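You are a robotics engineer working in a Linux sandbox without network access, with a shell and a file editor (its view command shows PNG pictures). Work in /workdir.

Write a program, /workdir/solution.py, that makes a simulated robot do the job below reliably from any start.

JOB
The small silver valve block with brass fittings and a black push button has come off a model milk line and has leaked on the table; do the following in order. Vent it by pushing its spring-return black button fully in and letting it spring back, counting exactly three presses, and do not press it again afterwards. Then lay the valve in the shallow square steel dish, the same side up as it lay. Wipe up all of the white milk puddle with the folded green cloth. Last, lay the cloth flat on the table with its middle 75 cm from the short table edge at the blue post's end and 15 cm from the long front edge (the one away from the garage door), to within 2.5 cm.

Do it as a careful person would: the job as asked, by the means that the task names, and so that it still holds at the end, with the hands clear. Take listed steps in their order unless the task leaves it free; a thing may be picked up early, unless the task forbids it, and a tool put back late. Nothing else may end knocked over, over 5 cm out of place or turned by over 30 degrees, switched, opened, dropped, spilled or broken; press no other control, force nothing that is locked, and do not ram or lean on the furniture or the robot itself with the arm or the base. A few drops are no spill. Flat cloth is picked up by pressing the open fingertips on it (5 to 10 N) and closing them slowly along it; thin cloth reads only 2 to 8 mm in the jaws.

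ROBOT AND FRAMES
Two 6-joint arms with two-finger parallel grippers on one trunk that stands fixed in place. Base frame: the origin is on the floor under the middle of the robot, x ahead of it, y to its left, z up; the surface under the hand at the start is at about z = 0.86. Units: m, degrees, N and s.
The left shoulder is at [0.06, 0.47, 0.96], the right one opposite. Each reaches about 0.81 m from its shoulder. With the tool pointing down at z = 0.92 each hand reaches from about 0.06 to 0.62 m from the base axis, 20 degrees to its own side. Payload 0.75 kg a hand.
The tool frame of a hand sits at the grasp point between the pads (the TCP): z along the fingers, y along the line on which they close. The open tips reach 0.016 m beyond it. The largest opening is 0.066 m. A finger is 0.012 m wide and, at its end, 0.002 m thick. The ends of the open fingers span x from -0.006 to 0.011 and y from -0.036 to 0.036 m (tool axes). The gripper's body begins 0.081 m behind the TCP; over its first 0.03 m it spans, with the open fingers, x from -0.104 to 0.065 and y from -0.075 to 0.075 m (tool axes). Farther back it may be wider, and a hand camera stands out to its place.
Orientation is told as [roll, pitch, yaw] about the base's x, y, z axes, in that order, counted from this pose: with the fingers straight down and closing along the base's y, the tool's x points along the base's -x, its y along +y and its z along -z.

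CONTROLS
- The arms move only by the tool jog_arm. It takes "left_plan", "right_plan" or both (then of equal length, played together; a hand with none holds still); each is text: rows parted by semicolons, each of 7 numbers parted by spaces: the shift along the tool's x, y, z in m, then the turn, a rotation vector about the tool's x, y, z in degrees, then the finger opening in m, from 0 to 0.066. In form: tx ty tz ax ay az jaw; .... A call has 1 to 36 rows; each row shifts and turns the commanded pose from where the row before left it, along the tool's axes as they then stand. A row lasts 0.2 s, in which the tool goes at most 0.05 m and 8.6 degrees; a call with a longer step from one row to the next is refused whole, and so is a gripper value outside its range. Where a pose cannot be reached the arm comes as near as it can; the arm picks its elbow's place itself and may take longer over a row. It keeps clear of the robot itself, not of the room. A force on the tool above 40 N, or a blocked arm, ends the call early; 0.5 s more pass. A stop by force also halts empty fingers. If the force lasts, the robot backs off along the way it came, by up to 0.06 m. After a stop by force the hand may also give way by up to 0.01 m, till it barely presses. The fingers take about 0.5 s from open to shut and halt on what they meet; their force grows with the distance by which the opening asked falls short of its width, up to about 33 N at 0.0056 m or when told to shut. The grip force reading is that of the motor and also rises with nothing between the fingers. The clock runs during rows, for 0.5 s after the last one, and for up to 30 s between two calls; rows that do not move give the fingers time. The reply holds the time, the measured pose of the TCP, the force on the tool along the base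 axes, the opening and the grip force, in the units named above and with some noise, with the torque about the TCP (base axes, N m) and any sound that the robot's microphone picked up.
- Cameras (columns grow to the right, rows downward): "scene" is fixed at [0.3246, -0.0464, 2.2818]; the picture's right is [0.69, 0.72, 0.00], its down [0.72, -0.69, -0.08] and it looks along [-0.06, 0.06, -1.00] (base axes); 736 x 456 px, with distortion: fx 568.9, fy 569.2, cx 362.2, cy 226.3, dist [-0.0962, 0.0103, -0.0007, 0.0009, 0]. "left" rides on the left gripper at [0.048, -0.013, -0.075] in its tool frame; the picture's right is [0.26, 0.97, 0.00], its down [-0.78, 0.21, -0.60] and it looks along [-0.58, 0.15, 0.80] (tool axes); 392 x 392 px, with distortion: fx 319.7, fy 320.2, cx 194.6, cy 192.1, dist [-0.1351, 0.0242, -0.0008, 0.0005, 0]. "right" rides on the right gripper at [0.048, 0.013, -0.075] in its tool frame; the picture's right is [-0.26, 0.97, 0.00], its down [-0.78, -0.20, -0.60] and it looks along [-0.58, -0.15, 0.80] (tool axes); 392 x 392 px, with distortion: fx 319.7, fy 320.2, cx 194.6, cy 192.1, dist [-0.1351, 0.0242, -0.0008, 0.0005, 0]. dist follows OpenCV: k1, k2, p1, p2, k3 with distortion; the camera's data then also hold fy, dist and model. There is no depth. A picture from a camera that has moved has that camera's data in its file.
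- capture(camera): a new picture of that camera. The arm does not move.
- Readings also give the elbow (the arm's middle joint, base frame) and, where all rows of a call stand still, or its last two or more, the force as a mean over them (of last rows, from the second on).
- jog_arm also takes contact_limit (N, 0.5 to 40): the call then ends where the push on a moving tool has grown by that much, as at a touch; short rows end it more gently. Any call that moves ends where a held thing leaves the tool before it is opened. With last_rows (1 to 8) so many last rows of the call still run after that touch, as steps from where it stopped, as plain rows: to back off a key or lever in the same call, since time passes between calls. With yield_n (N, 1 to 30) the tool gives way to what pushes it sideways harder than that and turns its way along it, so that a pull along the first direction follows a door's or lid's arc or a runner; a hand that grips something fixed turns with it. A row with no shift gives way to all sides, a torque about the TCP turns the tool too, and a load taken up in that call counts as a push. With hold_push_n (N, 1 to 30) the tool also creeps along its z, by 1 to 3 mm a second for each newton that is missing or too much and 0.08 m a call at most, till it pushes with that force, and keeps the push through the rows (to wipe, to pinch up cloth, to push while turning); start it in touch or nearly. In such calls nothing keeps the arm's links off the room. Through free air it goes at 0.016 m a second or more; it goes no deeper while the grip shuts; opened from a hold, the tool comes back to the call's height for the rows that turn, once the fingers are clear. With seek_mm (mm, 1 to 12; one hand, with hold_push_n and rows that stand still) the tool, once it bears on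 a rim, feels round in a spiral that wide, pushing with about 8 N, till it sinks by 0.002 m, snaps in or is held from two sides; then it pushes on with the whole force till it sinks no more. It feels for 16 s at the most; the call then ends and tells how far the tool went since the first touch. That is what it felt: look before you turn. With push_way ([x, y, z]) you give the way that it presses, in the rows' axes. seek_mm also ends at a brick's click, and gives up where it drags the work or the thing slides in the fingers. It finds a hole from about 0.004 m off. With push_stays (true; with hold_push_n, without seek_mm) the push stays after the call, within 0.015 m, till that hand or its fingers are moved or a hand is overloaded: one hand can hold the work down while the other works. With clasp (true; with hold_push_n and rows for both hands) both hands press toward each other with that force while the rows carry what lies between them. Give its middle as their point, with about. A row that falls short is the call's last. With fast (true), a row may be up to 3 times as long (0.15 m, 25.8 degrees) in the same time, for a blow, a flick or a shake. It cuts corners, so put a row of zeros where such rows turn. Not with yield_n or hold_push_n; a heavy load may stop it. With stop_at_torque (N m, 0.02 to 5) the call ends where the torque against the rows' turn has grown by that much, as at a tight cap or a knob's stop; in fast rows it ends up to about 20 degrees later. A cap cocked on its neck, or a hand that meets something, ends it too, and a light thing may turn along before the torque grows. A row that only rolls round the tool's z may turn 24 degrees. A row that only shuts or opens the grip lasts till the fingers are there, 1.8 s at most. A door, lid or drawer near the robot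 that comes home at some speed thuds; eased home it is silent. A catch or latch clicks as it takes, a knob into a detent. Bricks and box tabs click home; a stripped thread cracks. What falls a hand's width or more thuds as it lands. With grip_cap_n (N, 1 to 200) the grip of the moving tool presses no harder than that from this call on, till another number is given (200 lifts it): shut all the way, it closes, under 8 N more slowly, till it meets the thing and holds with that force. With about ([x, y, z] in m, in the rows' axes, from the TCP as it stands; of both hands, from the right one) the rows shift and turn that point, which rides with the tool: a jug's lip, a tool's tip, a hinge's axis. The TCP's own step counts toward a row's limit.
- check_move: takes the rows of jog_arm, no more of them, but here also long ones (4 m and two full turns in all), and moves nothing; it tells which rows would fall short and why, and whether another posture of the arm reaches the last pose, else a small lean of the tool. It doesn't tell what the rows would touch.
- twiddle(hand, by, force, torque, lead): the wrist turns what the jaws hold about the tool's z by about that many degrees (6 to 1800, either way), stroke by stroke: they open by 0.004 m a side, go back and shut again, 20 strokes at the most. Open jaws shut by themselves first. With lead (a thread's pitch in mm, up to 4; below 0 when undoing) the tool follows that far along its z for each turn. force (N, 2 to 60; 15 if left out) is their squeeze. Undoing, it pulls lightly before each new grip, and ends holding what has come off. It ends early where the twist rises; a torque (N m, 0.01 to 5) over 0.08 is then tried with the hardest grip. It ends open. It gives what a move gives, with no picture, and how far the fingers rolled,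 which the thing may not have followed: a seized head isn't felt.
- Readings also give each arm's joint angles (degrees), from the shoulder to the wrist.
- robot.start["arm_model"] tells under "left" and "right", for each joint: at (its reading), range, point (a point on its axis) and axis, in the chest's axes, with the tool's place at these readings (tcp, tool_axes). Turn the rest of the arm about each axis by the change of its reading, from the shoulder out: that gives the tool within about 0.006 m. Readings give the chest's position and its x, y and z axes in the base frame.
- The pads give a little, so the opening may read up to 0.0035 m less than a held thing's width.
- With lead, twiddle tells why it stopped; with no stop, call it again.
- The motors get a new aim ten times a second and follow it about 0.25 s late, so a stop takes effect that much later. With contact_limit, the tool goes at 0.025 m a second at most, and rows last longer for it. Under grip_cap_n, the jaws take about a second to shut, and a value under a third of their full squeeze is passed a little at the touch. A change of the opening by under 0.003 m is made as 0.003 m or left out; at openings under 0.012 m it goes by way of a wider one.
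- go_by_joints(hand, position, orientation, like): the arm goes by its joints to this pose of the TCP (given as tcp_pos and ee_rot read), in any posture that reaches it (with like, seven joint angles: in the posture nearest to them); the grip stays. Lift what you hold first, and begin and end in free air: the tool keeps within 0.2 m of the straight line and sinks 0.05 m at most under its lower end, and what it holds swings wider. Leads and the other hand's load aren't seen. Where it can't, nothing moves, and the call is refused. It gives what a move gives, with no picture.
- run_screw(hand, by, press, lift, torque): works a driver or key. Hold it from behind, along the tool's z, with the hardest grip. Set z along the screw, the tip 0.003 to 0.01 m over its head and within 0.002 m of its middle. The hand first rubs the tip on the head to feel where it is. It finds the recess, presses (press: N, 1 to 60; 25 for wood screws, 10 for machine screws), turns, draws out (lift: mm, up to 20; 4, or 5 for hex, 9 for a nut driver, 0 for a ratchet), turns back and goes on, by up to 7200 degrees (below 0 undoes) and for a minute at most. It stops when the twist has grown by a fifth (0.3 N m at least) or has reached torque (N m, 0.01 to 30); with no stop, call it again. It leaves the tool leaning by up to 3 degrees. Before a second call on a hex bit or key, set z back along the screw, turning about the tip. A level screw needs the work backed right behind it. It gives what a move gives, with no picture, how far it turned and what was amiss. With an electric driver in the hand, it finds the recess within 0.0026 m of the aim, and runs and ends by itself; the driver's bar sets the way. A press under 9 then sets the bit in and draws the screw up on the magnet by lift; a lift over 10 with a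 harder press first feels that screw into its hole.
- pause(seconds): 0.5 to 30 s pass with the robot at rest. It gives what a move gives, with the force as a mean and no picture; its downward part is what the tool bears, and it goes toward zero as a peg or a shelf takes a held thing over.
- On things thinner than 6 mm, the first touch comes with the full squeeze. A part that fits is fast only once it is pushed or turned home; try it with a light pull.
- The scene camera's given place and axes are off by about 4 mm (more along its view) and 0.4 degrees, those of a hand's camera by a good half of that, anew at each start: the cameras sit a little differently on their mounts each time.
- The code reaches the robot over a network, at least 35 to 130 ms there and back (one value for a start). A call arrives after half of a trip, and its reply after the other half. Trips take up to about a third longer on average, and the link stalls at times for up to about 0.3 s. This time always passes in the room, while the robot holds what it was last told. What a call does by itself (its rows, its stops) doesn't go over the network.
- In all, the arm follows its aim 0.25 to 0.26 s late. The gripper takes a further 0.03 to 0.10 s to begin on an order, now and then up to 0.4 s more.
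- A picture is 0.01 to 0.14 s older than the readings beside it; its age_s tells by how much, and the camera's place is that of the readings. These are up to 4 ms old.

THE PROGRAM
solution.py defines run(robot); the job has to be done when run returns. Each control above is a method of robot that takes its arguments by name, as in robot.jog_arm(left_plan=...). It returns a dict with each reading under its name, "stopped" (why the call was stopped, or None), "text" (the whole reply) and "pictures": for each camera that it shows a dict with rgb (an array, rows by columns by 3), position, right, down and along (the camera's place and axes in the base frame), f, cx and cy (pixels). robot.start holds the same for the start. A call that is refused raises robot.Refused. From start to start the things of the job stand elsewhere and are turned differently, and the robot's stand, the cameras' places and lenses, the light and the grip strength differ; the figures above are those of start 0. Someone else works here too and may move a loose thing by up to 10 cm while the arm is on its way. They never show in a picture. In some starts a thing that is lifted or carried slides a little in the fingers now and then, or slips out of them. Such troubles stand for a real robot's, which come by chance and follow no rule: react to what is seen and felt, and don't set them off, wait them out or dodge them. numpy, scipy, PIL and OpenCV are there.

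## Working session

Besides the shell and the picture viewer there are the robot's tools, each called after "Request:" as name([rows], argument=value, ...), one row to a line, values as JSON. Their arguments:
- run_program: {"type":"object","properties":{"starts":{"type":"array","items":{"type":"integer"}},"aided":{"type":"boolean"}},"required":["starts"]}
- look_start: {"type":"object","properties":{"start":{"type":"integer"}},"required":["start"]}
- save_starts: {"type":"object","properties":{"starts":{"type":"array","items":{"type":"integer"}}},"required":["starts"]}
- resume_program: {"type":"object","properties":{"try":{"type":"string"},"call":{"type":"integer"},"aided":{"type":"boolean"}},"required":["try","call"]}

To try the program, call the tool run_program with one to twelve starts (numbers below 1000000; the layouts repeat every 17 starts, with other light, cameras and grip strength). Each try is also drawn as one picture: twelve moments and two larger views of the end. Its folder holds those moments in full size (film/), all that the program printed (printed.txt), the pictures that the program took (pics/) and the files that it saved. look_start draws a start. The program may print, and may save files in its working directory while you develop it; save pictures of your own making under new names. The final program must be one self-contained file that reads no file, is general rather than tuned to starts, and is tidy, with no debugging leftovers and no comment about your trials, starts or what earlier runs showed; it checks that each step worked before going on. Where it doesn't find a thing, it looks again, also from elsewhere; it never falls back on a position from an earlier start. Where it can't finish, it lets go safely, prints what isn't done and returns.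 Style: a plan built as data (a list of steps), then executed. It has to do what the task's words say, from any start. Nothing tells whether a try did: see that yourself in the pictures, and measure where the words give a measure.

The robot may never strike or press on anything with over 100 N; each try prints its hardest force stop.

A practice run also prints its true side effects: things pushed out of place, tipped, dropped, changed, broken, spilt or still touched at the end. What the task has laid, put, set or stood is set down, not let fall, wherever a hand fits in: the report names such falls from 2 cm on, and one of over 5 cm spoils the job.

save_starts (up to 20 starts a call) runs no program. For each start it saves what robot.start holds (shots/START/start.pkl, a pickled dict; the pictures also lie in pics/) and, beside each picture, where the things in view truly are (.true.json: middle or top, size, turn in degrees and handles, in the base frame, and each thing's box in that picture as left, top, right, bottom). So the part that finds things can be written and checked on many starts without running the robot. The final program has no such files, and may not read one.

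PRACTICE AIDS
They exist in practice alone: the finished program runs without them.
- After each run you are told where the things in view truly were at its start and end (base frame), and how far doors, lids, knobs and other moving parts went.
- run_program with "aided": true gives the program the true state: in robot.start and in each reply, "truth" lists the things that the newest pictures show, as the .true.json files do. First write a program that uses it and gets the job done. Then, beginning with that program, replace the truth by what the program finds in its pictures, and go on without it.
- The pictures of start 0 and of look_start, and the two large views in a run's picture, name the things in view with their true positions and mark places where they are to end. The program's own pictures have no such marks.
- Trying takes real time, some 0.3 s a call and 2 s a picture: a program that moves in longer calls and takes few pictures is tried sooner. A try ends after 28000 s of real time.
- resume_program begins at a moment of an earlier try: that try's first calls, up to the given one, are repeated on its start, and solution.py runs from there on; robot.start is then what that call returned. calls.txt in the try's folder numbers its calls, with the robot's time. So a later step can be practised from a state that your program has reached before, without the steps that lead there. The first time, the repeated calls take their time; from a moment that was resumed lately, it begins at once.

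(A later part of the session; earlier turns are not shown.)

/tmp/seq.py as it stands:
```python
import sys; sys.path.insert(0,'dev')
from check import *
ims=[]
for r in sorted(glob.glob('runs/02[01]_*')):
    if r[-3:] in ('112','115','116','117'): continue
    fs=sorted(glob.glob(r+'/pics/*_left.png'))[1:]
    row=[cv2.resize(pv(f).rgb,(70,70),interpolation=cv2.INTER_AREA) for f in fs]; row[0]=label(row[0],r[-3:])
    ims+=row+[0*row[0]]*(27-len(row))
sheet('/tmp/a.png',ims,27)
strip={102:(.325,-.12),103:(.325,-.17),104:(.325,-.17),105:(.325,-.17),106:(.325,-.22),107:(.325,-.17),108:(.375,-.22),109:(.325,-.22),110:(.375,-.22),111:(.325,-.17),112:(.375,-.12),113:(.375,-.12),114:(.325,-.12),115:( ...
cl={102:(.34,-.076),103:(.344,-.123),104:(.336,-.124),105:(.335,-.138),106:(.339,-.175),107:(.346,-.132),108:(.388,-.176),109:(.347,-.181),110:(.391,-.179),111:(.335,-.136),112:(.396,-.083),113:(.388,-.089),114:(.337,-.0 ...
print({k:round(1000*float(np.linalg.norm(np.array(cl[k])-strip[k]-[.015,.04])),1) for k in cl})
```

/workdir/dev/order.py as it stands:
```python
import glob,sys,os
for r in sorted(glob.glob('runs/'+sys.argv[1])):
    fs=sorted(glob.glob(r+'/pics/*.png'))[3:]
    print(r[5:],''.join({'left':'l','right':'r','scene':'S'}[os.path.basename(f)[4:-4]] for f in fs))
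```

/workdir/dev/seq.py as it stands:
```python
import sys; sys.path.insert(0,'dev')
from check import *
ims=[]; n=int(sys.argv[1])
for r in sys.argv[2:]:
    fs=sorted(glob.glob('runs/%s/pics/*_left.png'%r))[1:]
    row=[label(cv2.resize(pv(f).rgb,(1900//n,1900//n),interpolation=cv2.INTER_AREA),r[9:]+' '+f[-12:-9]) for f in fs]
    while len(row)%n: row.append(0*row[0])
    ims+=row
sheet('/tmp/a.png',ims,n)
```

Request:
run_program(starts=[155,156,157,158,159,160,161,162,163,164,165,166])

```text
start 155: the program ran to its end; ended at 285 s after 183 calls; force stops 0; side effects: none; picture: runs/060_start155/film.png
truly, at the start (base frame, m): black valve button middle [0.356, 0.156, 0.876], slid to -0.0 (shut 0.0, open 0.004); push-button air valve middle [0.386, 0.138, 0.874], turned -114.0 degrees; weigh dish top [0.349, 0.378, 0.864], turned 97.0 degrees; folded cleaning cloth middle [0.272, -0.272, 0.87], turned -49.0 degrees; table front strip top [0.325, -0.17, 0.86], turned -90.0 degrees; square weighing dish middle [0.349, 0.378, 0.866], turned 97.0 degrees; steel spur gear middle [0.525, -0.305, 0.874], turned -90.0 degrees; bearing inner ring middle [0.621, 0.263, 0.892], turned to 0.0 degrees (shut 0.0, open 360.0); black pillow block bearing middle [0.623, 0.263, 0.893], turned -90.0 degrees; dark v-belt sheave middle [0.604, 0.402, 0.872], turned -90.0 degrees; set-screw shaft collar middle [0.5, -0.38, 0.867], turned -90.0 degrees; scrubbing brush middle [0.615, -0.315, 0.877], turned -8.0 degrees; polished stepped shaft middle [0.672, 0.377, 0.873], turned -90.0 degrees; split coupling cover middle [0.61, 0.526, 0.892], turned -90.0 degrees; stainless tank lid middle [0.75, -0.032, 0.891], turned -90.0 degrees; push-type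 grease gun middle [0.622, -0.405, 0.879], turned 2.0 degrees
truly, at the end (base frame, m): black valve button middle [0.312, 0.412, 0.88], slid to -0.0 (shut 0.0, open 0.004); push-button air valve middle [0.337, 0.387, 0.878], turned -127.0 degrees; weigh dish top [0.341, 0.382, 0.864], turned 98.0 degrees; folded cleaning cloth middle [0.343, -0.126, 0.87], turned -90.0 degrees; table front strip top [0.325, -0.17, 0.86], turned -90.0 degrees
truly, parts that move: black valve button slides from 0 (shut) to 4 (open) mm: -0 at the start, -0 to 4 on the way, -0 at the end; bearing inner ring turns from 0 (shut) to 360 (open) degrees: 0 at the start, 0 to 0 on the way, 0 at the end; long puller jaw turns from -4 (shut) to 45 (open) degrees: -0 at the start, -0 to -0 on the way, -0 at the end; short puller jaw turns from -4 (shut) to 45 (open) degrees: -0 at the start, -0 to -0 on the way, -0 at the end; grease gun nozzle slides from 0 (shut) to 14 (open) mm: -0 at the start, -0 to -0 on the way, -0 at the end
Done: look over the table.
Done: press the button three times.
Done: lay the valve in the dish.
Done: wipe up the milk.
Done: lay the cloth in its place.
Done: leave the button alone but for the three presses.

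start 156: the program ran to its end; ended at 282 s after 170 calls; force stops 0; side effects: none; picture: runs/060_start156/film.png
truly, at the start (base frame, m): black valve button middle [0.235, 0.04, 0.876], slid to -0.0 (shut 0.0, open 0.004); push-button air valve middle [0.249, 0.073, 0.874], turned -15.0 degrees; weigh dish top [0.4, 0.301, 0.864], turned -176.0 degrees; folded cleaning cloth middle [0.342, -0.203, 0.87], turned -125.0 degrees; table front strip top [0.325, -0.17, 0.86], turned -90.0 degrees; square weighing dish middle [0.4, 0.301, 0.866], turned -176.0 degrees; steel spur gear middle [0.525, -0.305, 0.874], turned -90.0 degrees; set-screw shaft collar middle [0.5, -0.38, 0.867], turned -90.0 degrees; bearing inner ring middle [0.621, 0.263, 0.892], turned to 0.0 degrees (shut 0.0, open 360.0); black pillow block bearing middle [0.623, 0.263, 0.893], turned -90.0 degrees; scrubbing brush middle [0.615, -0.315, 0.877], turned -8.0 degrees; dark v-belt sheave middle [0.604, 0.402, 0.872], turned -90.0 degrees; push-type grease gun middle [0.622, -0.405, 0.879], turned 2.0 degrees; tin with rust-guard oil middle [0.515, -0.495, 0.882], turned -90.0 degrees; polished stepped shaft middle [0.672, 0.377, 0.873], turned -90.0 degrees
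truly, at the end (base frame, m): black valve button middle [0.374, 0.269, 0.88], slid to -0.0 (shut 0.0, open 0.004); push-button air valve middle [0.401, 0.293, 0.878], turned -39.0 degrees; weigh dish top [0.4, 0.301, 0.864], turned -176.0 degrees; folded cleaning cloth middle [0.344, -0.125, 0.87], turned -91.0 degrees; table front strip top [0.325, -0.17, 0.86], turned -90.0 degrees
truly, parts that move: black valve button slides from 0 (shut) to 4 (open) mm: -0 at the start, -0 to 4 on the way, -0 at the end; bearing inner ring turns from 0 (shut) to 360 (open) degrees: 0 at the start, 0 to 0 on the way, 0 at the end; long puller jaw turns from -4 (shut) to 45 (open) degrees: -0 at the start, -0 to -0 on the way, -0 at the end; short puller jaw turns from -4 (shut) to 45 (open) degrees: -0 at the start, -0 to -0 on the way, -0 at the end; puller forcing screw turns from 0 (shut) to 6912 (open) degrees: 1440 at the start, 1440 to 1440 on the way, 1440 at the end; grease gun nozzle slides from 0 (shut) to 14 (open) mm: -0 at the start, -0 to -0 on the way, -0 at the end
Done: look over the table.
Done: press the button three times.
Done: lay the valve in the dish.
Done: wipe up the milk.
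Done: lay the cloth in its place.
Done: leave the button alone but for the three presses.

start 157: the program ran to its end; ended at 286 s after 184 calls; force stops 0; side effects: none; picture: runs/060_start157/film.png
truly, at the start (base frame, m): black valve button middle [0.288, 0.068, 0.876], slid to -0.0 (shut 0.0, open 0.004); push-button air valve middle [0.305, 0.1, 0.874], turned -20.0 degrees; weigh dish top [0.321, 0.321, 0.864], turned 174.0 degrees; folded cleaning cloth middle [0.321, -0.264, 0.87], turned 110.0 degrees; table front strip top [0.325, -0.22, 0.86], turned -90.0 degrees; square weighing dish middle [0.321, 0.321, 0.866], turned 174.0 degrees; steel spur gear middle [0.525, -0.355, 0.874], turned -90.0 degrees; set-screw shaft collar middle [0.5, -0.43, 0.867], turned -90.0 degrees; scrubbing brush middle [0.615, -0.365, 0.877], turned -8.0 degrees; bearing inner ring middle [0.621, 0.213, 0.892], turned to 0.0 degrees (shut 0.0, open 360.0); black pillow block bearing middle [0.623, 0.213, 0.893], turned -90.0 degrees
truly, at the end (base frame, m): black valve button middle [0.293, 0.294, 0.88], slid to -0.0 (shut 0.0, open 0.004); push-button air valve middle [0.323, 0.312, 0.878], turned -51.0 degrees; weigh dish top [0.321, 0.321, 0.864], turned 174.0 degrees; folded cleaning cloth middle [0.347, -0.179, 0.87], turned 89.0 degrees; table front strip top [0.325, -0.22, 0.86], turned -90.0 degrees
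truly, parts that move: black valve button slides from 0 (shut) to 4 (open) mm: -0 at the start, -0 to 4 on the way, -0 at the end; bearing inner ring turns from 0 (shut) to 360 (open) degrees: 0 at the start, 0 to 0 on the way, 0 at the end; long puller jaw turns from -4 (shut) to 45 (open) degrees: -0 at the start, -0 to -0 on the way, -0 at the end; short puller jaw turns from -4 (shut) to 45 (open) degrees: -0 at the start, -0 to -0 on the way, -0 at the end; grease gun nozzle slides from 0 (shut) to 14 (open) mm: -0 at the start, -0 to -0 on the way, -0 at the end
Done: look over the table.
Done: press the button three times.
Done: lay the valve in the dish.
Done: wipe up the milk.
Done: lay the cloth in its place.
Done: leave the button alone but for the three presses.

start 158: the program ran to its end; ended at 299 s after 186 calls; force stops 0; side effects: none; picture: runs/060_start158/film.png
truly, at the start (base frame, m): black valve button middle [0.43, 0.096, 0.876], slid to -0.0 (shut 0.0, open 0.004); push-button air valve middle [0.404, 0.121, 0.874], turned 54.0 degrees; weigh dish top [0.277, 0.357, 0.864], turned -87.0 degrees; folded cleaning cloth middle [0.289, -0.296, 0.87], turned 76.0 degrees; table front strip top [0.325, -0.17, 0.86], turned -90.0 degrees; square weighing dish middle [0.277, 0.357, 0.866], turned -87.0 degrees; bearing inner ring middle [0.621, 0.263, 0.892], turned to 0.0 degrees (shut 0.0, open 360.0); black pillow block bearing middle [0.623, 0.263, 0.893], turned -90.0 degrees; steel spur gear middle [0.525, -0.305, 0.874], turned -90.0 degrees; dark v-belt sheave middle [0.605, 0.402, 0.872], turned -90.0 degrees; set-screw shaft collar middle [0.5, -0.38, 0.867], turned -90.0 degrees; scrubbing brush middle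 [0.615, -0.315, 0.877], turned -8.0 degrees; polished stepped shaft middle [0.672, 0.377, 0.873], turned -90.0 degrees
truly, at the end (base frame, m): black valve button middle [0.307, 0.334, 0.88], slid to -0.0 (shut 0.0, open 0.004); push-button air valve middle [0.284, 0.361, 0.878], turned 49.0 degrees; weigh dish top [0.277, 0.357, 0.864], turned -87.0 degrees; folded cleaning cloth middle [0.342, -0.126, 0.87], turned 89.0 degrees; table front strip top [0.325, -0.17, 0.86], turned -90.0 degrees
truly, parts that move: black valve button slides from 0 (shut) to 4 (open) mm: -0 at the start, -0 to 4 on the way, -0 at the end; bearing inner ring turns from 0 (shut) to 360 (open) degrees: 0 at the start, 0 to 0 on the way, 0 at the end; short puller jaw turns from -4 (shut) to 45 (open) degrees: -0 at the start, -0 to -0 on the way, -0 at the end; long puller jaw turns from -4 (shut) to 45 (open) degrees: -0 at the start, -0 to -0 on the way, -0 at the end; grease gun nozzle slides from 0 (shut) to 14 (open) mm: -0 at the start, -0 to -0 on the way, -0 at the end
Done: look over the table.
Done: press the button three times.
Done: lay the valve in the dish.
Done: wipe up the milk.
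Done: lay the cloth in its place.
Done: leave the button alone but for the three presses.

start 159: the program ran to its end; ended at 286 s after 173 calls; force stops 0; side effects: none; picture: runs/060_start159/film.png
truly, at the start (base frame, m): black valve button middle [0.44, 0.101, 0.876], slid to -0.0 (shut 0.0, open 0.004); push-button air valve middle [0.434, 0.065, 0.874], turned 178.0 degrees; weigh dish top [0.347, 0.23, 0.864], turned -72.0 degrees; folded cleaning cloth middle [0.349, -0.326, 0.87], turned -77.0 degrees; table front strip top [0.375, -0.22, 0.86], turned -90.0 degrees; square weighing dish middle [0.347, 0.23, 0.866], turned -72.0 degrees; steel spur gear middle [0.575, -0.355, 0.874], turned -90.0 degrees; set-screw shaft collar middle [0.55, -0.43, 0.867], turned -90.0 degrees; scrubbing brush middle [0.665, -0.365, 0.877], turned -8.0 degrees; push-type grease gun middle [0.672, -0.455, 0.879], turned 2.0 degrees; tin with rust-guard oil middle [0.565, -0.545, 0.882], turned -90.0 degrees; bearing inner ring middle [0.671, 0.213, 0.892], turned to 0.0 degrees (shut 0.0, open 360.0); black pillow block bearing middle [0.673, 0.213, 0.893], turned -90.0 degrees; dark v-belt sheave middle [0.654, 0.352, 0.872], turned -90.0 degrees
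truly, at the end (base frame, m): black valve button middle [0.311, 0.245, 0.88], slid to -0.0 (shut 0.0, open 0.004); push-button air valve middle [0.34, 0.225, 0.878], turned -117.0 degrees; weigh dish top [0.341, 0.233, 0.864], turned -71.0 degrees; folded cleaning cloth middle [0.387, -0.178, 0.87], turned -91.0 degrees; table front strip top [0.375, -0.22, 0.86], turned -90.0 degrees
truly, parts that move: black valve button slides from 0 (shut) to 4 (open) mm: -0 at the start, -0 to 4 on the way, -0 at the end; bearing inner ring turns from 0 (shut) to 360 (open) degrees: 0 at the start, 0 to 0 on the way, 0 at the end; short puller jaw turns from -4 (shut) to 45 (open) degrees: -0 at the start, -0 to -0 on the way, -0 at the end; grease gun nozzle slides from 0 (shut) to 14 (open) mm: -0 at the start, -0 to -0 on the way, -0 at the end
Done: look over the table.
Done: press the button three times.
Done: lay the valve in the dish.
Done: wipe up the milk.
Done: lay the cloth in its place.
Done: leave the button alone but for the three presses.

start 160: the program ran to its end; ended at 294 s after 169 calls; force stops 0; side effects: none; picture: runs/060_start160/film.png
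truly, at the start (base frame, m): black valve button middle [0.267, -0.009, 0.876], slid to -0.0 (shut 0.0, open 0.004); push-button air valve middle [0.259, 0.026, 0.874], turned 20.0 degrees; weigh dish top [0.366, 0.203, 0.864], turned -46.0 degrees; folded cleaning cloth middle [0.348, -0.308, 0.87], turned -167.0 degrees; table front strip top [0.325, -0.22, 0.86], turned -90.0 degrees; square weighing dish middle [0.366, 0.203, 0.866], turned -46.0 degrees; bearing inner ring middle [0.621, 0.213, 0.892], turned to 0.0 degrees (shut 0.0, open 360.0); black pillow block bearing middle [0.623, 0.213, 0.893], turned -90.0 degrees; steel spur gear middle [0.525, -0.355, 0.874], turned -90.0 degrees; set-screw shaft collar middle [0.5, -0.43, 0.867], turned -90.0 degrees; dark v-belt sheave middle [0.605, 0.352, 0.872], turned -90.0 degrees; scrubbing brush middle [0.615, -0.365, 0.877], turned -8.0 degrees; polished stepped shaft middle [0.672, 0.327, 0.873], turned -90.0 degrees
truly, at the end (base frame, m): black valve button middle [0.369, 0.163, 0.88], slid to -0.0 (shut 0.0, open 0.004); push-button air valve middle [0.376, 0.198, 0.878], turned -3.0 degrees; weigh dish top [0.366, 0.203, 0.864], turned -46.0 degrees; folded cleaning cloth middle [0.34, -0.186, 0.87], turned 179.0 degrees; table front strip top [0.325, -0.22, 0.86], turned -90.0 degrees
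truly, parts that move: black valve button slides from 0 (shut) to 4 (open) mm: -0 at the start, -0 to 4 on the way, -0 at the end; bearing inner ring turns from 0 (shut) to 360 (open) degrees: 0 at the start, 0 to 0 on the way, 0 at the end; long puller jaw turns from -4 (shut) to 45 (open) degrees: -0 at the start, -0 to -0 on the way, -0 at the end; grease gun nozzle slides from 0 (shut) to 14 (open) mm: -0 at the start, -0 to -0 on the way, -0 at the end
Done: look over the table.
Done: press the button three times.
Done: lay the valve in the dish.
Done: wipe up the milk.
Done: lay the cloth in its place.
Done: leave the button alone but for the three presses.

start 161: the program ran to its end; ended at 273 s after 157 calls; force stops 0; side effects: none; picture: runs/060_start161/film.png
truly, at the start (base frame, m): black valve button middle [0.415, 0.174, 0.876], slid to -0.0 (shut 0.0, open 0.004); push-button air valve middle [0.401, 0.141, 0.874], turned 164.0 degrees; weigh dish top [0.401, 0.341, 0.864], turned 60.0 degrees; folded cleaning cloth middle [0.378, -0.241, 0.87], turned 18.0 degrees; table front strip top [0.375, -0.22, 0.86], turned -90.0 degrees; square weighing dish middle [0.401, 0.341, 0.866], turned 60.0 degrees; steel spur gear middle [0.575, -0.355, 0.874], turned -90.0 degrees; bearing inner ring middle [0.671, 0.213, 0.892], turned to 0.0 degrees (shut 0.0, open 360.0); black pillow block bearing middle [0.673, 0.213, 0.893], turned -90.0 degrees; set-screw shaft collar middle [0.55, -0.43, 0.867], turned -90.0 degrees; dark v-belt sheave middle [0.654, 0.352, 0.872], turned -90.0 degrees; scrubbing brush middle [0.665, -0.365, 0.877], turned -8.0 degrees
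truly, at the end (base frame, m): black valve button middle [0.371, 0.325, 0.88], slid to -0.0 (shut 0.0, open 0.004); push-button air valve middle [0.406, 0.329, 0.878], turned -75.0 degrees; weigh dish top [0.401, 0.341, 0.864], turned 60.0 degrees; folded cleaning cloth middle [0.391, -0.187, 0.87], turned 1.0 degrees; table front strip top [0.375, -0.22, 0.86], turned -90.0 degrees
truly, parts that move: black valve button slides from 0 (shut) to 4 (open) mm: -0 at the start, -0 to 4 on the way, -0 at the end; bearing inner ring turns from 0 (shut) to 360 (open) degrees: 0 at the start, 0 to 0 on the way, 0 at the end; grease gun nozzle slides from 0 (shut) to 14 (open) mm: -0 at the start, -0 to -0 on the way, -0 at the end
Done: look over the table.
Done: press the button three times.
Done: lay the valve in the dish.
Done: wipe up the milk.
Done: lay the cloth in its place.
Done: leave the button alone but for the three presses.

start 162: the program ran to its end; ended at 445 s after 243 calls; force stops 0; side effects: none; picture: runs/060_start162/film.png
truly, at the start (base frame, m): black valve button middle [0.306, -0.004, 0.876], slid to -0.0 (shut 0.0, open 0.004); push-button air valve middle [0.271, 0.004, 0.874], turned 85.0 degrees; weigh dish top [0.412, 0.341, 0.864], turned 73.0 degrees; folded cleaning cloth middle [0.322, -0.22, 0.87], turned 50.0 degrees; table front strip top [0.325, -0.17, 0.86], turned -90.0 degrees; square weighing dish middle [0.412, 0.341, 0.866], turned 73.0 degrees; steel spur gear middle [0.525, -0.305, 0.874], turned -90.0 degrees; set-screw shaft collar middle [0.5, -0.38, 0.867], turned -90.0 degrees; bearing inner ring middle [0.621, 0.263, 0.892], turned to 0.0 degrees (shut 0.0, open 360.0); black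 pillow block bearing middle [0.623, 0.263, 0.893], turned -90.0 degrees; scrubbing brush middle [0.615, -0.315, 0.877], turned -8.0 degrees; dark v-belt sheave middle [0.604, 0.402, 0.872], turned -90.0 degrees; push-type grease gun middle [0.622, -0.405, 0.879], turned 2.0 degrees; tin with rust-guard oil middle [0.515, -0.495, 0.882], turned -90.0 degrees; polished stepped shaft middle [0.672, 0.377, 0.873], turned -90.0 degrees
truly, at the end (base frame, m): black valve button middle [0.438, 0.306, 0.88], slid to -0.0 (shut 0.0, open 0.004); push-button air valve middle [0.428, 0.34, 0.878], turned 25.0 degrees; weigh dish top [0.412, 0.341, 0.864], turned 73.0 degrees; folded cleaning cloth middle [0.345, -0.122, 0.87], turned 32.0 degrees; table front strip top [0.325, -0.17, 0.86], turned -90.0 degrees
truly, parts that move: black valve button slides from 0 (shut) to 4 (open) mm: -0 at the start, -0 to 4 on the way, -0 at the end; bearing inner ring turns from 0 (shut) to 360 (open) degrees: 0 at the start, 0 to 0 on the way, 0 at the end; long puller jaw turns from -4 (shut) to 45 (open) degrees: -0 at the start, -0 to -0 on the way, -0 at the end; short puller jaw turns from -4 (shut) to 45 (open) degrees: -0 at the start, -0 to -0 on the way, -0 at the end; puller forcing screw turns from 0 (shut) to 6912 (open) degrees: 1440 at the start, 1440 to 1440 on the way, 1440 at the end
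Done: look over the table.
Done: press the button three times.
Done: lay the valve in the dish.
Done: wipe up the milk.
Done: lay the cloth in its place.
Done: leave the button alone but for the three presses.

start 163: the program ran to its end; ended at 194 s after 114 calls; force stops 0; side effects: folded cloth was laid on the spill, not wiped over it; picture: runs/060_start163/film.png
truly, at the start (base frame, m): black valve button middle [0.323, 0.152, 0.876], slid to -0.0 (shut 0.0, open 0.004); push-button air valve middle [0.289, 0.165, 0.874], turned 77.0 degrees; weigh dish top [0.392, 0.393, 0.864], turned -48.0 degrees; folded cleaning cloth middle [0.401, -0.241, 0.87], turned 90.0 degrees; table front strip top [0.375, -0.12, 0.86], turned -90.0 degrees; square weighing dish middle [0.392, 0.393, 0.866], turned -48.0 degrees; steel spur gear middle [0.575, -0.255, 0.874], turned -90.0 degrees; set-screw shaft collar middle [0.55, -0.33, 0.867], turned -90.0 degrees; scrubbing brush middle [0.665, -0.265, 0.877], turned -8.0 degrees; bearing inner ring middle [0.671, 0.313, 0.892], turned to 0.0 degrees (shut 0.0, open 360.0); black pillow block bearing middle [0.673, 0.313, 0.893], turned -90.0 degrees; push-type grease gun middle [0.672, -0.355, 0.879], turned 2.0 degrees; dark v-belt sheave middle [0.654, 0.452, 0.872], turned -90.0 degrees
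truly, at the end (base frame, m): black valve button middle [0.318, 0.194, 0.876], slid to -0.0 (shut 0.0, open 0.004); push-button air valve middle [0.29, 0.216, 0.874], turned 61.0 degrees; weigh dish top [0.392, 0.393, 0.864], turned -48.0 degrees; folded cleaning cloth middle [0.401, -0.241, 0.87], turned 90.0 degrees; table front strip top [0.375, -0.12, 0.86], turned -90.0 degrees
truly, parts that move: black valve button slides from 0 (shut) to 4 (open) mm: -0 at the start, -0 to 4 on the way, -0 at the end; bearing inner ring turns from 0 (shut) to 360 (open) degrees: 0 at the start, 0 to 0 on the way, 0 at the end
Done: look over the table.
Stopped: the hand camera does not show the valve. Not done: press the button three times; lay the valve in the dish; wipe up the milk; lay the cloth in its place; leave the button alone but for the three presses.

start 164: the program ran to its end; ended at 286 s after 169 calls; force stops 0; side effects: none; picture: runs/060_start164/film.png
truly, at the start (base frame, m): black valve button middle [0.394, 0.149, 0.876], slid to -0.0 (shut 0.0, open 0.004); push-button air valve middle [0.386, 0.184, 0.874], turned 20.0 degrees; weigh dish top [0.381, 0.324, 0.864], turned 143.0 degrees; folded cleaning cloth middle [0.337, -0.139, 0.87], turned -63.0 degrees; table front strip top [0.375, -0.12, 0.86], turned -90.0 degrees; square weighing dish middle [0.381, 0.324, 0.866], turned 143.0 degrees; bearing inner ring middle [0.671, 0.313, 0.892], turned to 0.0 degrees (shut 0.0, open 360.0); black pillow block bearing middle [0.673, 0.313, 0.893], turned -90.0 degrees; steel spur gear middle [0.575, -0.255, 0.874], turned -90.0 degrees; dark v-belt sheave middle [0.654, 0.452, 0.872], turned -90.0 degrees; set-screw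 shaft collar middle [0.55, -0.33, 0.867], turned -90.0 degrees; polished stepped shaft middle [0.722, 0.427, 0.873], turned -90.0 degrees; scrubbing brush middle [0.665, -0.265, 0.877], turned -8.0 degrees; split coupling cover middle [0.66, 0.576, 0.892], turned -90.0 degrees; corroded stub shaft middle [0.815, 0.239, 0.874], turned -90.0 degrees
truly, at the end (base frame, m): black valve button middle [0.42, 0.329, 0.88], slid to -0.0 (shut 0.0, open 0.004); push-button air valve middle [0.385, 0.327, 0.878], turned 101.0 degrees; weigh dish top [0.376, 0.325, 0.864], turned 143.0 degrees; folded cleaning cloth middle [0.389, -0.074, 0.87], turned -85.0 degrees; table front strip top [0.375, -0.12, 0.86], turned -90.0 degrees
truly, parts that move: black valve button slides from 0 (shut) to 4 (open) mm: -0 at the start, -0 to 4 on the way, -0 at the end; bearing inner ring turns from 0 (shut) to 360 (open) degrees: 0 at the start, 0 to 0 on the way, 0 at the end; long puller jaw turns from -4 (shut) to 45 (open) degrees: -0 at the start, -0 to -0 on the way, -0 at the end; short puller jaw turns from -4 (shut) to 45 (open) degrees: -0 at the start, -0 to -0 on the way, -0 at the end; grease gun nozzle slides from 0 (shut) to 14 (open) mm: -0 at the start, -0 to -0 on the way, -0 at the end
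Done: look over the table.
Done: press the button three times.
Done: lay the valve in the dish.
Done: wipe up the milk.
Done: lay the cloth in its place.
Done: leave the button alone but for the three presses.

start 165: the program ran to its end; ended at 333 s after 202 calls; force stops 1, the hardest at 40 N; side effects: none; picture: runs/060_start165/film.png
truly, at the start (base frame, m): black valve button middle [0.261, 0.129, 0.876], slid to -0.0 (shut 0.0, open 0.004); push-button air valve middle [0.226, 0.136, 0.874], turned 88.0 degrees; weigh dish top [0.315, 0.311, 0.864], turned 26.0 degrees; folded cleaning cloth middle [0.326, -0.266, 0.87], turned 171.0 degrees; table front strip top [0.325, -0.12, 0.86], turned -90.0 degrees; square weighing dish middle [0.315, 0.311, 0.866], turned 26.0 degrees; steel spur gear middle [0.525, -0.255, 0.874], turned -90.0 degrees; set-screw shaft collar middle [0.5, -0.33, 0.867], turned -90.0 degrees; scrubbing brush middle [0.615, -0.265, 0.877], turned -8.0 degrees; push-type grease gun middle [0.621, -0.355, 0.879], turned 2.0 degrees; bearing inner ring middle [0.621, 0.313, 0.892], turned to 0.0 degrees (shut 0.0, open 360.0); tin with rust-guard oil middle [0.515, -0.445, 0.882], turned -90.0 degrees; black pillow block bearing middle [0.623, 0.313, 0.893], turned -90.0 degrees
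truly, at the end (base frame, m): black valve button middle [0.355, 0.301, 0.88], slid to -0.0 (shut 0.0, open 0.004); push-button air valve middle [0.323, 0.316, 0.878], turned 72.0 degrees; weigh dish top [0.315, 0.311, 0.864], turned 26.0 degrees; folded cleaning cloth middle [0.344, -0.076, 0.87], turned 179.0 degrees; table front strip top [0.325, -0.12, 0.86], turned -90.0 degrees
truly, parts that move: black valve button slides from 0 (shut) to 4 (open) mm: -0 at the start, -0 to 4 on the way, -0 at the end; bearing inner ring turns from 0 (shut) to 360 (open) degrees: 0 at the start, 0 to 0 on the way, 0 at the end; long puller jaw turns from -4 (shut) to 45 (open) degrees: -0 at the start, -0 to -0 on the way, -0 at the end; grease gun nozzle slides from 0 (shut) to 14 (open) mm: -0 at the start, -0 to -0 on the way, -0 at the end
Done: look over the table.
Done: press the button three times.
Done: lay the valve in the dish.
Done: wipe up the milk.
Done: lay the cloth in its place.
Done: leave the button alone but for the three presses.

start 166: the program ran to its end; ended at 431 s after 301 calls; force stops 0; side effects: none; picture: runs/060_start166/film.png
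truly, at the start (base frame, m): black valve button middle [0.321, -0.004, 0.876], slid to -0.0 (shut 0.0, open 0.004); push-button air valve middle [0.291, 0.015, 0.874], turned 66.0 degrees; weigh dish top [0.407, 0.222, 0.864], turned -128.0 degrees; folded cleaning cloth middle [0.321, -0.206, 0.87], turned -61.0 degrees; table front strip top [0.375, -0.17, 0.86], turned -90.0 degrees; square weighing dish middle [0.407, 0.222, 0.866], turned -128.0 degrees; steel spur gear middle [0.575, -0.305, 0.874], turned -90.0 degrees; set-screw shaft collar middle [0.55, -0.38, 0.867], turned -90.0 degrees; bearing inner ring middle [0.671, 0.263, 0.892], turned to 0.0 degrees (shut 0.0, open 360.0); black pillow block bearing middle [0.673, 0.263, 0.893], turned -90.0 degrees; scrubbing brush middle [0.665, -0.315, 0.877], turned -8.0 degrees
truly, at the end (base frame, m): black valve button middle [0.414, 0.174, 0.88], slid to -0.0 (shut 0.0, open 0.004); push-button air valve middle [0.415, 0.209, 0.878], turned 8.0 degrees; weigh dish top [0.407, 0.222, 0.864], turned -128.0 degrees; folded cleaning cloth middle [0.387, -0.128, 0.87], turned -89.0 degrees; table front strip top [0.375, -0.17, 0.86], turned -90.0 degrees
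truly, parts that move: black valve button slides from 0 (shut) to 4 (open) mm: -0 at the start, -0 to 4 on the way, -0 at the end; bearing inner ring turns from 0 (shut) to 360 (open) degrees: 0 at the start, 0 to 0 on the way, 0 at the end; long puller jaw turns from -4 (shut) to 45 (open) degrees: -0 at the start, -0 to -0 on the way, -0 at the end; short puller jaw turns from -4 (shut) to 45 (open) degrees: -0 at the start, -0 to -0 on the way, -0 at the end
Done: look over the table.
Done: press the button three times.
Done: lay the valve in the dish.
Done: wipe up the milk.
Done: lay the cloth in its place.
Done: leave the button alone but for the three presses.
```

```bash
cd /workdir && python3 dev/order.py '060_*'; python3 dev/seq.py 7 060_start163; cp /tmp/a.png /tmp/s163.png; python3 dev/seq.py 14 060_start165 060_start166 060_start162; cp /tmp/a.png /tmp/s165.png; ls runs/060_start163/pics | grep png; sed -n 1,128p solution.py; sed -n 288,452p solution.py; cat dev/check.py
```

```text
060_start155 SllllllllllllllllllllllllllSrSrSrS
060_start156 SlllllllllllllllllllllllSrSrSrS
060_start157 SlllllllllllllllllllllllllSrSrSrS
060_start158 SlllllllllllllllllllllllllllSrSrSrS
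060_start159 SllllllllllllllllllllllllSrSrSrS
060_start160 SllllllllllllllllllllllllSrSrSrS
060_start161 SlllllllllllllllllllSrSrSrS
060_start162 SllllllllllllllllllllSrSrSrSrSrSrSrSrS
060_start163 SlllllllllllllllSlSlSlS
060_start164 SllllllllllllllllllllllSrSrSrS
060_start165 SllllllllllllllllllllllllllSrSrSrS
060_start166 SllllllllllllllllllllllllllllllllllllllllllllllSrSrSrS
000_left.png
000_right.png
000_scene.png
009_scene.png
016_left.png
019_left.png
024_left.png
032_left.png
034_left.png
038_left.png
044_left.png
049_left.png
051_left.png
053_left.png
058_left.png
061_left.png
087_left.png
090_left.png
095_left.png
100_scene.png
107_left.png
112_scene.png
119_left.png
124_scene.png
132_left.png
137_scene.png
"""Vent the valve, lay it in the dish, wipe up the milk and lay the cloth in its place."""
from collections import namedtuple

import cv2
import numpy as np
from scipy import ndimage, optimize
from scipy.spatial.transform import Rotation

TABLE_Z = 0.86
OPEN = 0.066
DOWN = np.diag([-1.0, 1.0, -1.0])
UP = np.array([0.0, 0.0, 1.0])


class Trouble(Exception):
    """A step cannot be finished."""


def turn(vector):
    return Rotation.from_rotvec(vector, degrees=True).as_matrix()


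def turn_of(matrix):
    return Rotation.from_matrix(matrix).as_rotvec(degrees=True)


def spin(yaw):
    return turn([0.0, 0.0, yaw])


def tool_axes(roll=0.0, pitch=0.0, yaw=0.0):
    return Rotation.from_euler("xyz", [roll, pitch, yaw], degrees=True).as_matrix() @ DOWN


def bearing(vector):
    return np.degrees(np.arctan2(vector[1], vector[0]))


def heading(axes):
    return bearing(axes[:, 0])


def wrap(angle, period=360.0):
    return (angle + period / 2) % period - period / 2


def at(xy, height):
    """The point that lies so high above a place on the table."""
    return np.array([xy[0], xy[1], TABLE_Z + height])


def apart(one, other):
    """The distance between two places, seen from above."""
    return np.linalg.norm(np.asarray(one)[..., :2] - np.asarray(other)[..., :2], axis=-1)


def blur(image, sigma):
    return cv2.GaussianBlur(image.astype(np.float32), (0, 0), sigma)


def disc(radius):
    return cv2.getStructuringElement(cv2.MORPH_ELLIPSE, (2 * radius + 1, 2 * radius + 1))


# ---------------------------------------------------------------- cameras

class Grid:
    """A top view of a part of the table: rows run along x, columns along y."""

    def __init__(self, low, high, step):
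        self.low, self.step = np.array(low[:2], float), step
        self.x, self.y = np.meshgrid(np.arange(low[0], high[0], step),
                                     np.arange(low[1], high[1], step), indexing="ij")

    @classmethod
    def around(cls, middle, reach, step):
        return cls(np.array(middle[:2]) - reach, np.array(middle[:2]) + reach, step)

    def place(self, cell):
        return self.low + np.asarray(cell) * self.step


class View:
    """A picture with its camera; `free` marks the pixels that the fingers do not hide."""

    def __init__(self, picture):
        self.rgb = np.asarray(picture["rgb"], np.float32)[..., :3]
        self.eye = np.array(picture["position"], float)
        self.axes = np.column_stack([picture["right"], picture["down"], picture["along"]])
        self.focal = np.array([picture["f"], picture.get("fy", picture["f"])])
        self.centre = np.array([picture["cx"], picture["cy"]])
        self.dist = np.array(picture.get("dist", np.zeros(5)), float)
        self.free = np.ones(self.rgb.shape[:2], np.float32)

    def project(self, points):
        local = (points - self.eye) @ self.axes
        depth = np.maximum(local[..., 2], 1e-3)
        x, y = local[..., 0] / depth, local[..., 1] / depth
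        k1, k2, p1, p2, k3 = self.dist
        r2 = np.minimum(x * x + y * y, 2.0)
        gain = 1 + r2 * (k1 + r2 * (k2 + r2 * k3))
        bent = [x * gain + 2 * p1 * x * y + p2 * (r2 + 2 * x * x),
                y * gain + 2 * p2 * x * y + p1 * (r2 + 2 * y * y)]
        return np.stack(bent, -1) * self.focal + self.centre

    def top_view(self, image, grid, height):
        """Lays an image of this camera out on a level plane; what is out of view is zero."""
        points = np.stack([grid.x, grid.y, np.full_like(grid.x, TABLE_Z + height)], -1)
        pixels = np.clip(self.project(points), -9, 9999).astype(np.float32)
        return cv2.remap(image, pixels[..., 0], pixels[..., 1], cv2.INTER_LINEAR)

    def hide(self, points, margin):
        outline = cv2.convexHull(np.clip(self.project(points), -9999, 9999).astype(np.int32))
        cv2.fillConvexPoly(self.free, outline, 0.0)
        cv2.polylines(self.free, [outline], True, 0.0, 2 * margin + 1)

    def balanced(self):
        """The picture's colours as multiples of its usual, grey surfaces."""
        colour = blur(self.rgb, 0.6) + 8
        level = colour.mean(2)
        plain = (level > np.percentile(level, 45)) & (colour[..., 1] < 1.2 * colour[..., 0])
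        if plain.sum() < 500:
            plain = level >= np.median(level)
        return colour / np.median(colour[plain], 0)


# ---------------------------------------------------------------- arms

    def sight_fingertips(self, view):
        """Finds how the camera sits on its mount from the open fingertips, which are dark in every picture."""
        self.brightest = np.maximum(self.brightest, blur(view.rgb.mean(2), 0.7))

        def pixels(shift):
            return view.project(self.position + (self.TIP_CORNERS + shift) @ self.axes.T)

        seen = []
        for tip, outward in zip(pixels(0), pixels([[0.001, 0.0007, 0], [0.001, -0.0007, 0]]) - pixels(0)):
            x, y = tip.astype(int) - 22
            patch = cv2.resize(self.brightest[y:y + 44, x:x + 44], None, fx=5, fy=5, interpolation=cv2.INTER_CUBIC)
            dark = np.argwhere(patch < np.percentile(patch, [4, 70]).mean())[:, ::-1]
            out = dark @ outward / np.linalg.norm(outward)
            seen.append((dark[out > out.max() - 2].mean(0) - 2) / 5 + [x, y])
        slopes = np.column_stack([(pixels(-0.001 * way) - pixels(0)).ravel() for way in np.eye(3)])
        miss = (np.array(seen) - pixels(0)).ravel()
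        error = np.linalg.lstsq(slopes, miss, rcond=None)[0]
        if np.abs(slopes @ error - miss).max() < 2 and np.abs(miss).max() < 19:
            self.camera_error = error / 1000


# ---------------------------------------------------------------- seeing the valve
# The valve's frame: x along the button's axis from the block's back to the button,
# y toward the single fitting, z up. Its shape is given in millimetres.

AXIS_HEIGHT = 0.016
FITTINGS = [(8.6, -10.2, -39.3), (28.4, -10.2, -39.3), (21.0, 19.5, 49.7)]  # x, root y, tip y
FITTING_Z = -3.0
SCREWS = [(19.9, -5.5), (6.7, 15.1), (31.7, 15.1)]
BRASS, BLOCK, BARE, GLOSSY = (1, 0), (0.38, 0), (0, 0), (0, 1)  # how warm a part looks, and how unsure that is


def lathe(axis, middle, profile):
    """Points on a body of revolution, from (place along the axis, radius) pairs."""
    angles = np.linspace(0, 2 * np.pi, 16, endpoint=False)
    rings = [np.insert(radius * np.c_[np.cos(angles), np.sin(angles)], axis, along, 1)
             for along, radius in profile]
    return np.vstack(rings) + middle


def valve_parts():
    """Convex parts, each as (points, the x and y range that orders its drawing, look)."""
    cell = (0, 37, -10, 19)
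    parts = [(np.array([[x, y, z] for x in (0, 36.5) for y in (-10.2, 19.5) for z in (-15, 6)]), cell, BLOCK)]
    parts += [(lathe(2, [x, y, 0], [(6, 3.5), (7.2, 3.2)]), cell, BARE) for x, y in SCREWS]
    for x, root, tip in FITTINGS:
        way = np.sign(tip)
        for profile in ([(root, 6.8), (root + 6 * way, 6.8)],
                        [(root + 6 * way, 3.8), (root + 10 * way, 3.8)],
                        [(root + 10 * way, 5.6), (tip - 4 * way, 5.2), (tip, 3.6)]):
            parts.append((lathe(1, [x, 0, FITTING_Z], profile), (0, 37, *sorted((root, tip))), BRASS))
    nuts, stem = [(38, 11.5), (48, 11.5), (52, 7)], [(52, 5.5), (58, 5.5)]
    head = [(56.6, 13.5), (58.1, 14.5), (62.6, 14.5), (64.1, 13.5), (66.9, 7), (67.6, 1)]
    return parts + [(lathe(0, 0, profile), (37, 68, -15, 15), GLOSSY) for profile in (nuts, stem, head)]


VALVE_PARTS = valve_parts()
VALVE_POINTS = np.vstack([part[0] for part in VALVE_PARTS])
VALVE_MIDDLE = np.array([22.0, -1.0, 0.0])


class Valve:
    """Where the valve lies, and how well that suits the picture."""

    def __init__(self, origin, axes, match=0.0):
        self.origin, self.axes, self.match = origin, axes, match

    def point(self, millimetres):
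        return self.origin + np.asarray(millimetres) @ self.axes.T / 1000

    @property
    def middle(self):
        return self.point(VALVE_MIDDLE)

    def changed(self, by):
        """Shifted (mm) and turned about its middle (degrees) by six numbers."""
        axes = self.axes @ turn(by[3:])
        return Valve(self.middle + (by[:3] - axes @ VALVE_MIDDLE) / 1000, axes)

    def drawn(self, view, corner, size, fine=3):
        image = np.zeros((size[1] * fine, size[0] * fine, 2), np.uint8)
        x, y, _ = self.axes.T @ (view.eye - self.origin) * 1000

        def distance(part):
            x0, x1, y0, y1 = part[1]
            return max(x0 - x, x - x1, 0), max(y0 - y, y - y1, 0)

        for points, _, look in sorted(VALVE_PARTS, key=distance, reverse=True):
            pixels = (view.project(self.point(points)) - corner + 0.5) * fine - 0.5
            outline = cv2.convexHull(np.round(np.clip(pixels, -9999, 9999) * 16).astype(np.int32))
            cv2.fillConvexPoly(image, outline, (255 * look[0], 255 * look[1]), cv2.LINE_8, 4)
        return cv2.resize(image, tuple(size), interpolation=cv2.INTER_AREA).astype(np.float32) / 255


def warmth_and_darkness(view):
    colour = view.balanced()
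    warm = np.clip(np.log(colour[..., 0] / colour[..., 2]) / 0.6, 0, 1)
    dark = np.clip((0.58 - colour.max(2)) / 0.22, 0, 1) * (warm < 0.8)
    return np.dstack([warm * (1 - dark), dark]).astype(np.float32)


def spot_valve(view, grid):
    """The place and turn at which three brass fittings and a black button show best, or None."""
    maps = view.top_view(warmth_and_darkness(view) * view.free[..., None], grid, AXIS_HEIGHT - 0.002)
    pad = int(0.075 / grid.step)
    maps = np.pad(blur(maps, 0.002 / grid.step), ((pad, pad), (pad, pad), (0, 0)))
    rows, columns = grid.x.shape
    best = Valve(None, None)
    for yaw in range(0, 360, 6):
        axes = spin(yaw)

        def probe(channel, spots):
            cells = np.round(np.array(spots) @ axes[:2, :2].T / 1000 / grid.step).astype(int) + pad
            return np.mean([maps[i:i + rows, j:j + columns, channel] for i, j in cells], 0)

        beside = probe(0, [(2, 38), (40, 38), (-10, -26), (46, -28), (-12, 5), (18, -52), (21, 62)])
        brass = [np.maximum(probe(0, [(x, y) for y in np.linspace(root, tip, 6)[1:-1]]) - beside, 0)
                 for x, root, tip in FITTINGS]
        score = (np.prod(brass, 0) * probe(1, [(61, -7), (61, 0), (61, 7)])) ** 0.25
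        if score.max() > best.match:
            place = grid.place(np.unravel_index(score.argmax(), score.shape))
            best = Valve(at(place, AXIS_HEIGHT), axes, match=float(score.max()))
    return best if best.match > 0.5 else None


def fit_valve(view, guess):
    """Refines a guess by matching the drawn valve to a hand camera's picture; None if it isn't there."""
    pixels = view.project(guess.point(VALVE_POINTS))
    corner = np.maximum(pixels.min(0).astype(int) - 40, 0)
    end = np.minimum(pixels.max(0).astype(int) + 40, view.free.shape[::-1])
    if (end - corner).min() < 50:
        return None
    window = np.s_[corner[1]:end[1], corner[0]:end[0]]
    seen, free = warmth_and_darkness(view)[window][..., 0], view.free[window]
    per_mm = view.focal[0] / np.linalg.norm(guess.origin - view.eye) / 1000
    nudges = np.diag([0.4, 0.4, 0.7, 1.0, 1.0, 0.7]) * max(1.0, 2 / per_mm)
    valve, moved = guess, np.zeros(6)

    def warmth(by):
        return valve.changed(by).drawn(view, corner, end - corner)[..., 0]

    for width, stiffness in [(3.0, 3.0)] * 4 + [(1.5, 0.5)] * 4 + [(0.6, 0.1)] * 5:
        drawn, unsure = cv2.split(valve.drawn(view, corner, end - corner))
        weight = (cv2.dilate(drawn, disc(int(per_mm * (1 + 3 * width)))) > 0.04) * (unsure < 0.1) * free

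        def soft(difference):
            return blur(difference * weight, max(0.7, width * per_mm))[::2, ::2].ravel().astype(float)

        slopes = np.column_stack([soft(warmth(nudge) - warmth(-nudge)) / (2 * nudge.sum()) for nudge in nudges])
        prior = stiffness * np.diag([0.001, 0.001, 0.01, 0.1, 0.1, 0.001])
        change = np.linalg.solve(slopes.T @ slopes + prior, slopes.T @ soft(seen - drawn) - prior @ moved)
        change = np.clip(change, -6, 6)
        valve, moved = valve.changed(change), moved + change
    wanted, found = (drawn > 0.7) * weight, (seen > 0.7) * weight
    valve.match = (wanted * found).sum() / (np.maximum(wanted, found).sum() + 30)
    return valve if valve.match > 0.6 else None


# ---------------------------------------------------------------- seeing the table, dish, cloth and milk

WORK_AREA = Grid([0.10, -0.62], [0.62, 0.66], 0.002)
DISH_RIM, DISH_ROOM = 0.012, 0.054
DISH_BORDERS = [(0.055, 0.003, 1), (0.06, 0.011, -1)]  # half width, height, the wall's side
CLOTH_HALF, CLOTH_TOP = 0.083, 0.018

import sys; sys.path.insert(0,'dev')
from data import *
from PIL import Image
def pv(f):
    d=json.load(open(f[:-4]+'.json')); d['rgb']=np.array(Image.open(f).convert('RGB')); return View(d)
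if __name__=='__main__':
    runs=[r for p in sys.argv[1:] for r in sorted(glob.glob('runs/'+p))]
    A=[];B=[]
    for r in runs:
        sc=sorted(glob.glob(r+'/pics/*_scene.png')); g=Grid([0.18,-0.3],[0.53,0.5],0.002)
        a,b=pv(sc[1]),pv(sc[-1])
        A.append(label(np.vstack([a.top_view(a.rgb,g,0),b.top_view(b.rgb,g,0)]),r[9:]))
        l=sorted(glob.glob(r+'/pics/*_left.png'))[-1]; B.append(label(pv(l).rgb[:260,30:330],r[9:]))
    sheet('/tmp/a.png',A,5); sheet('/tmp/b.png',B,6)
```

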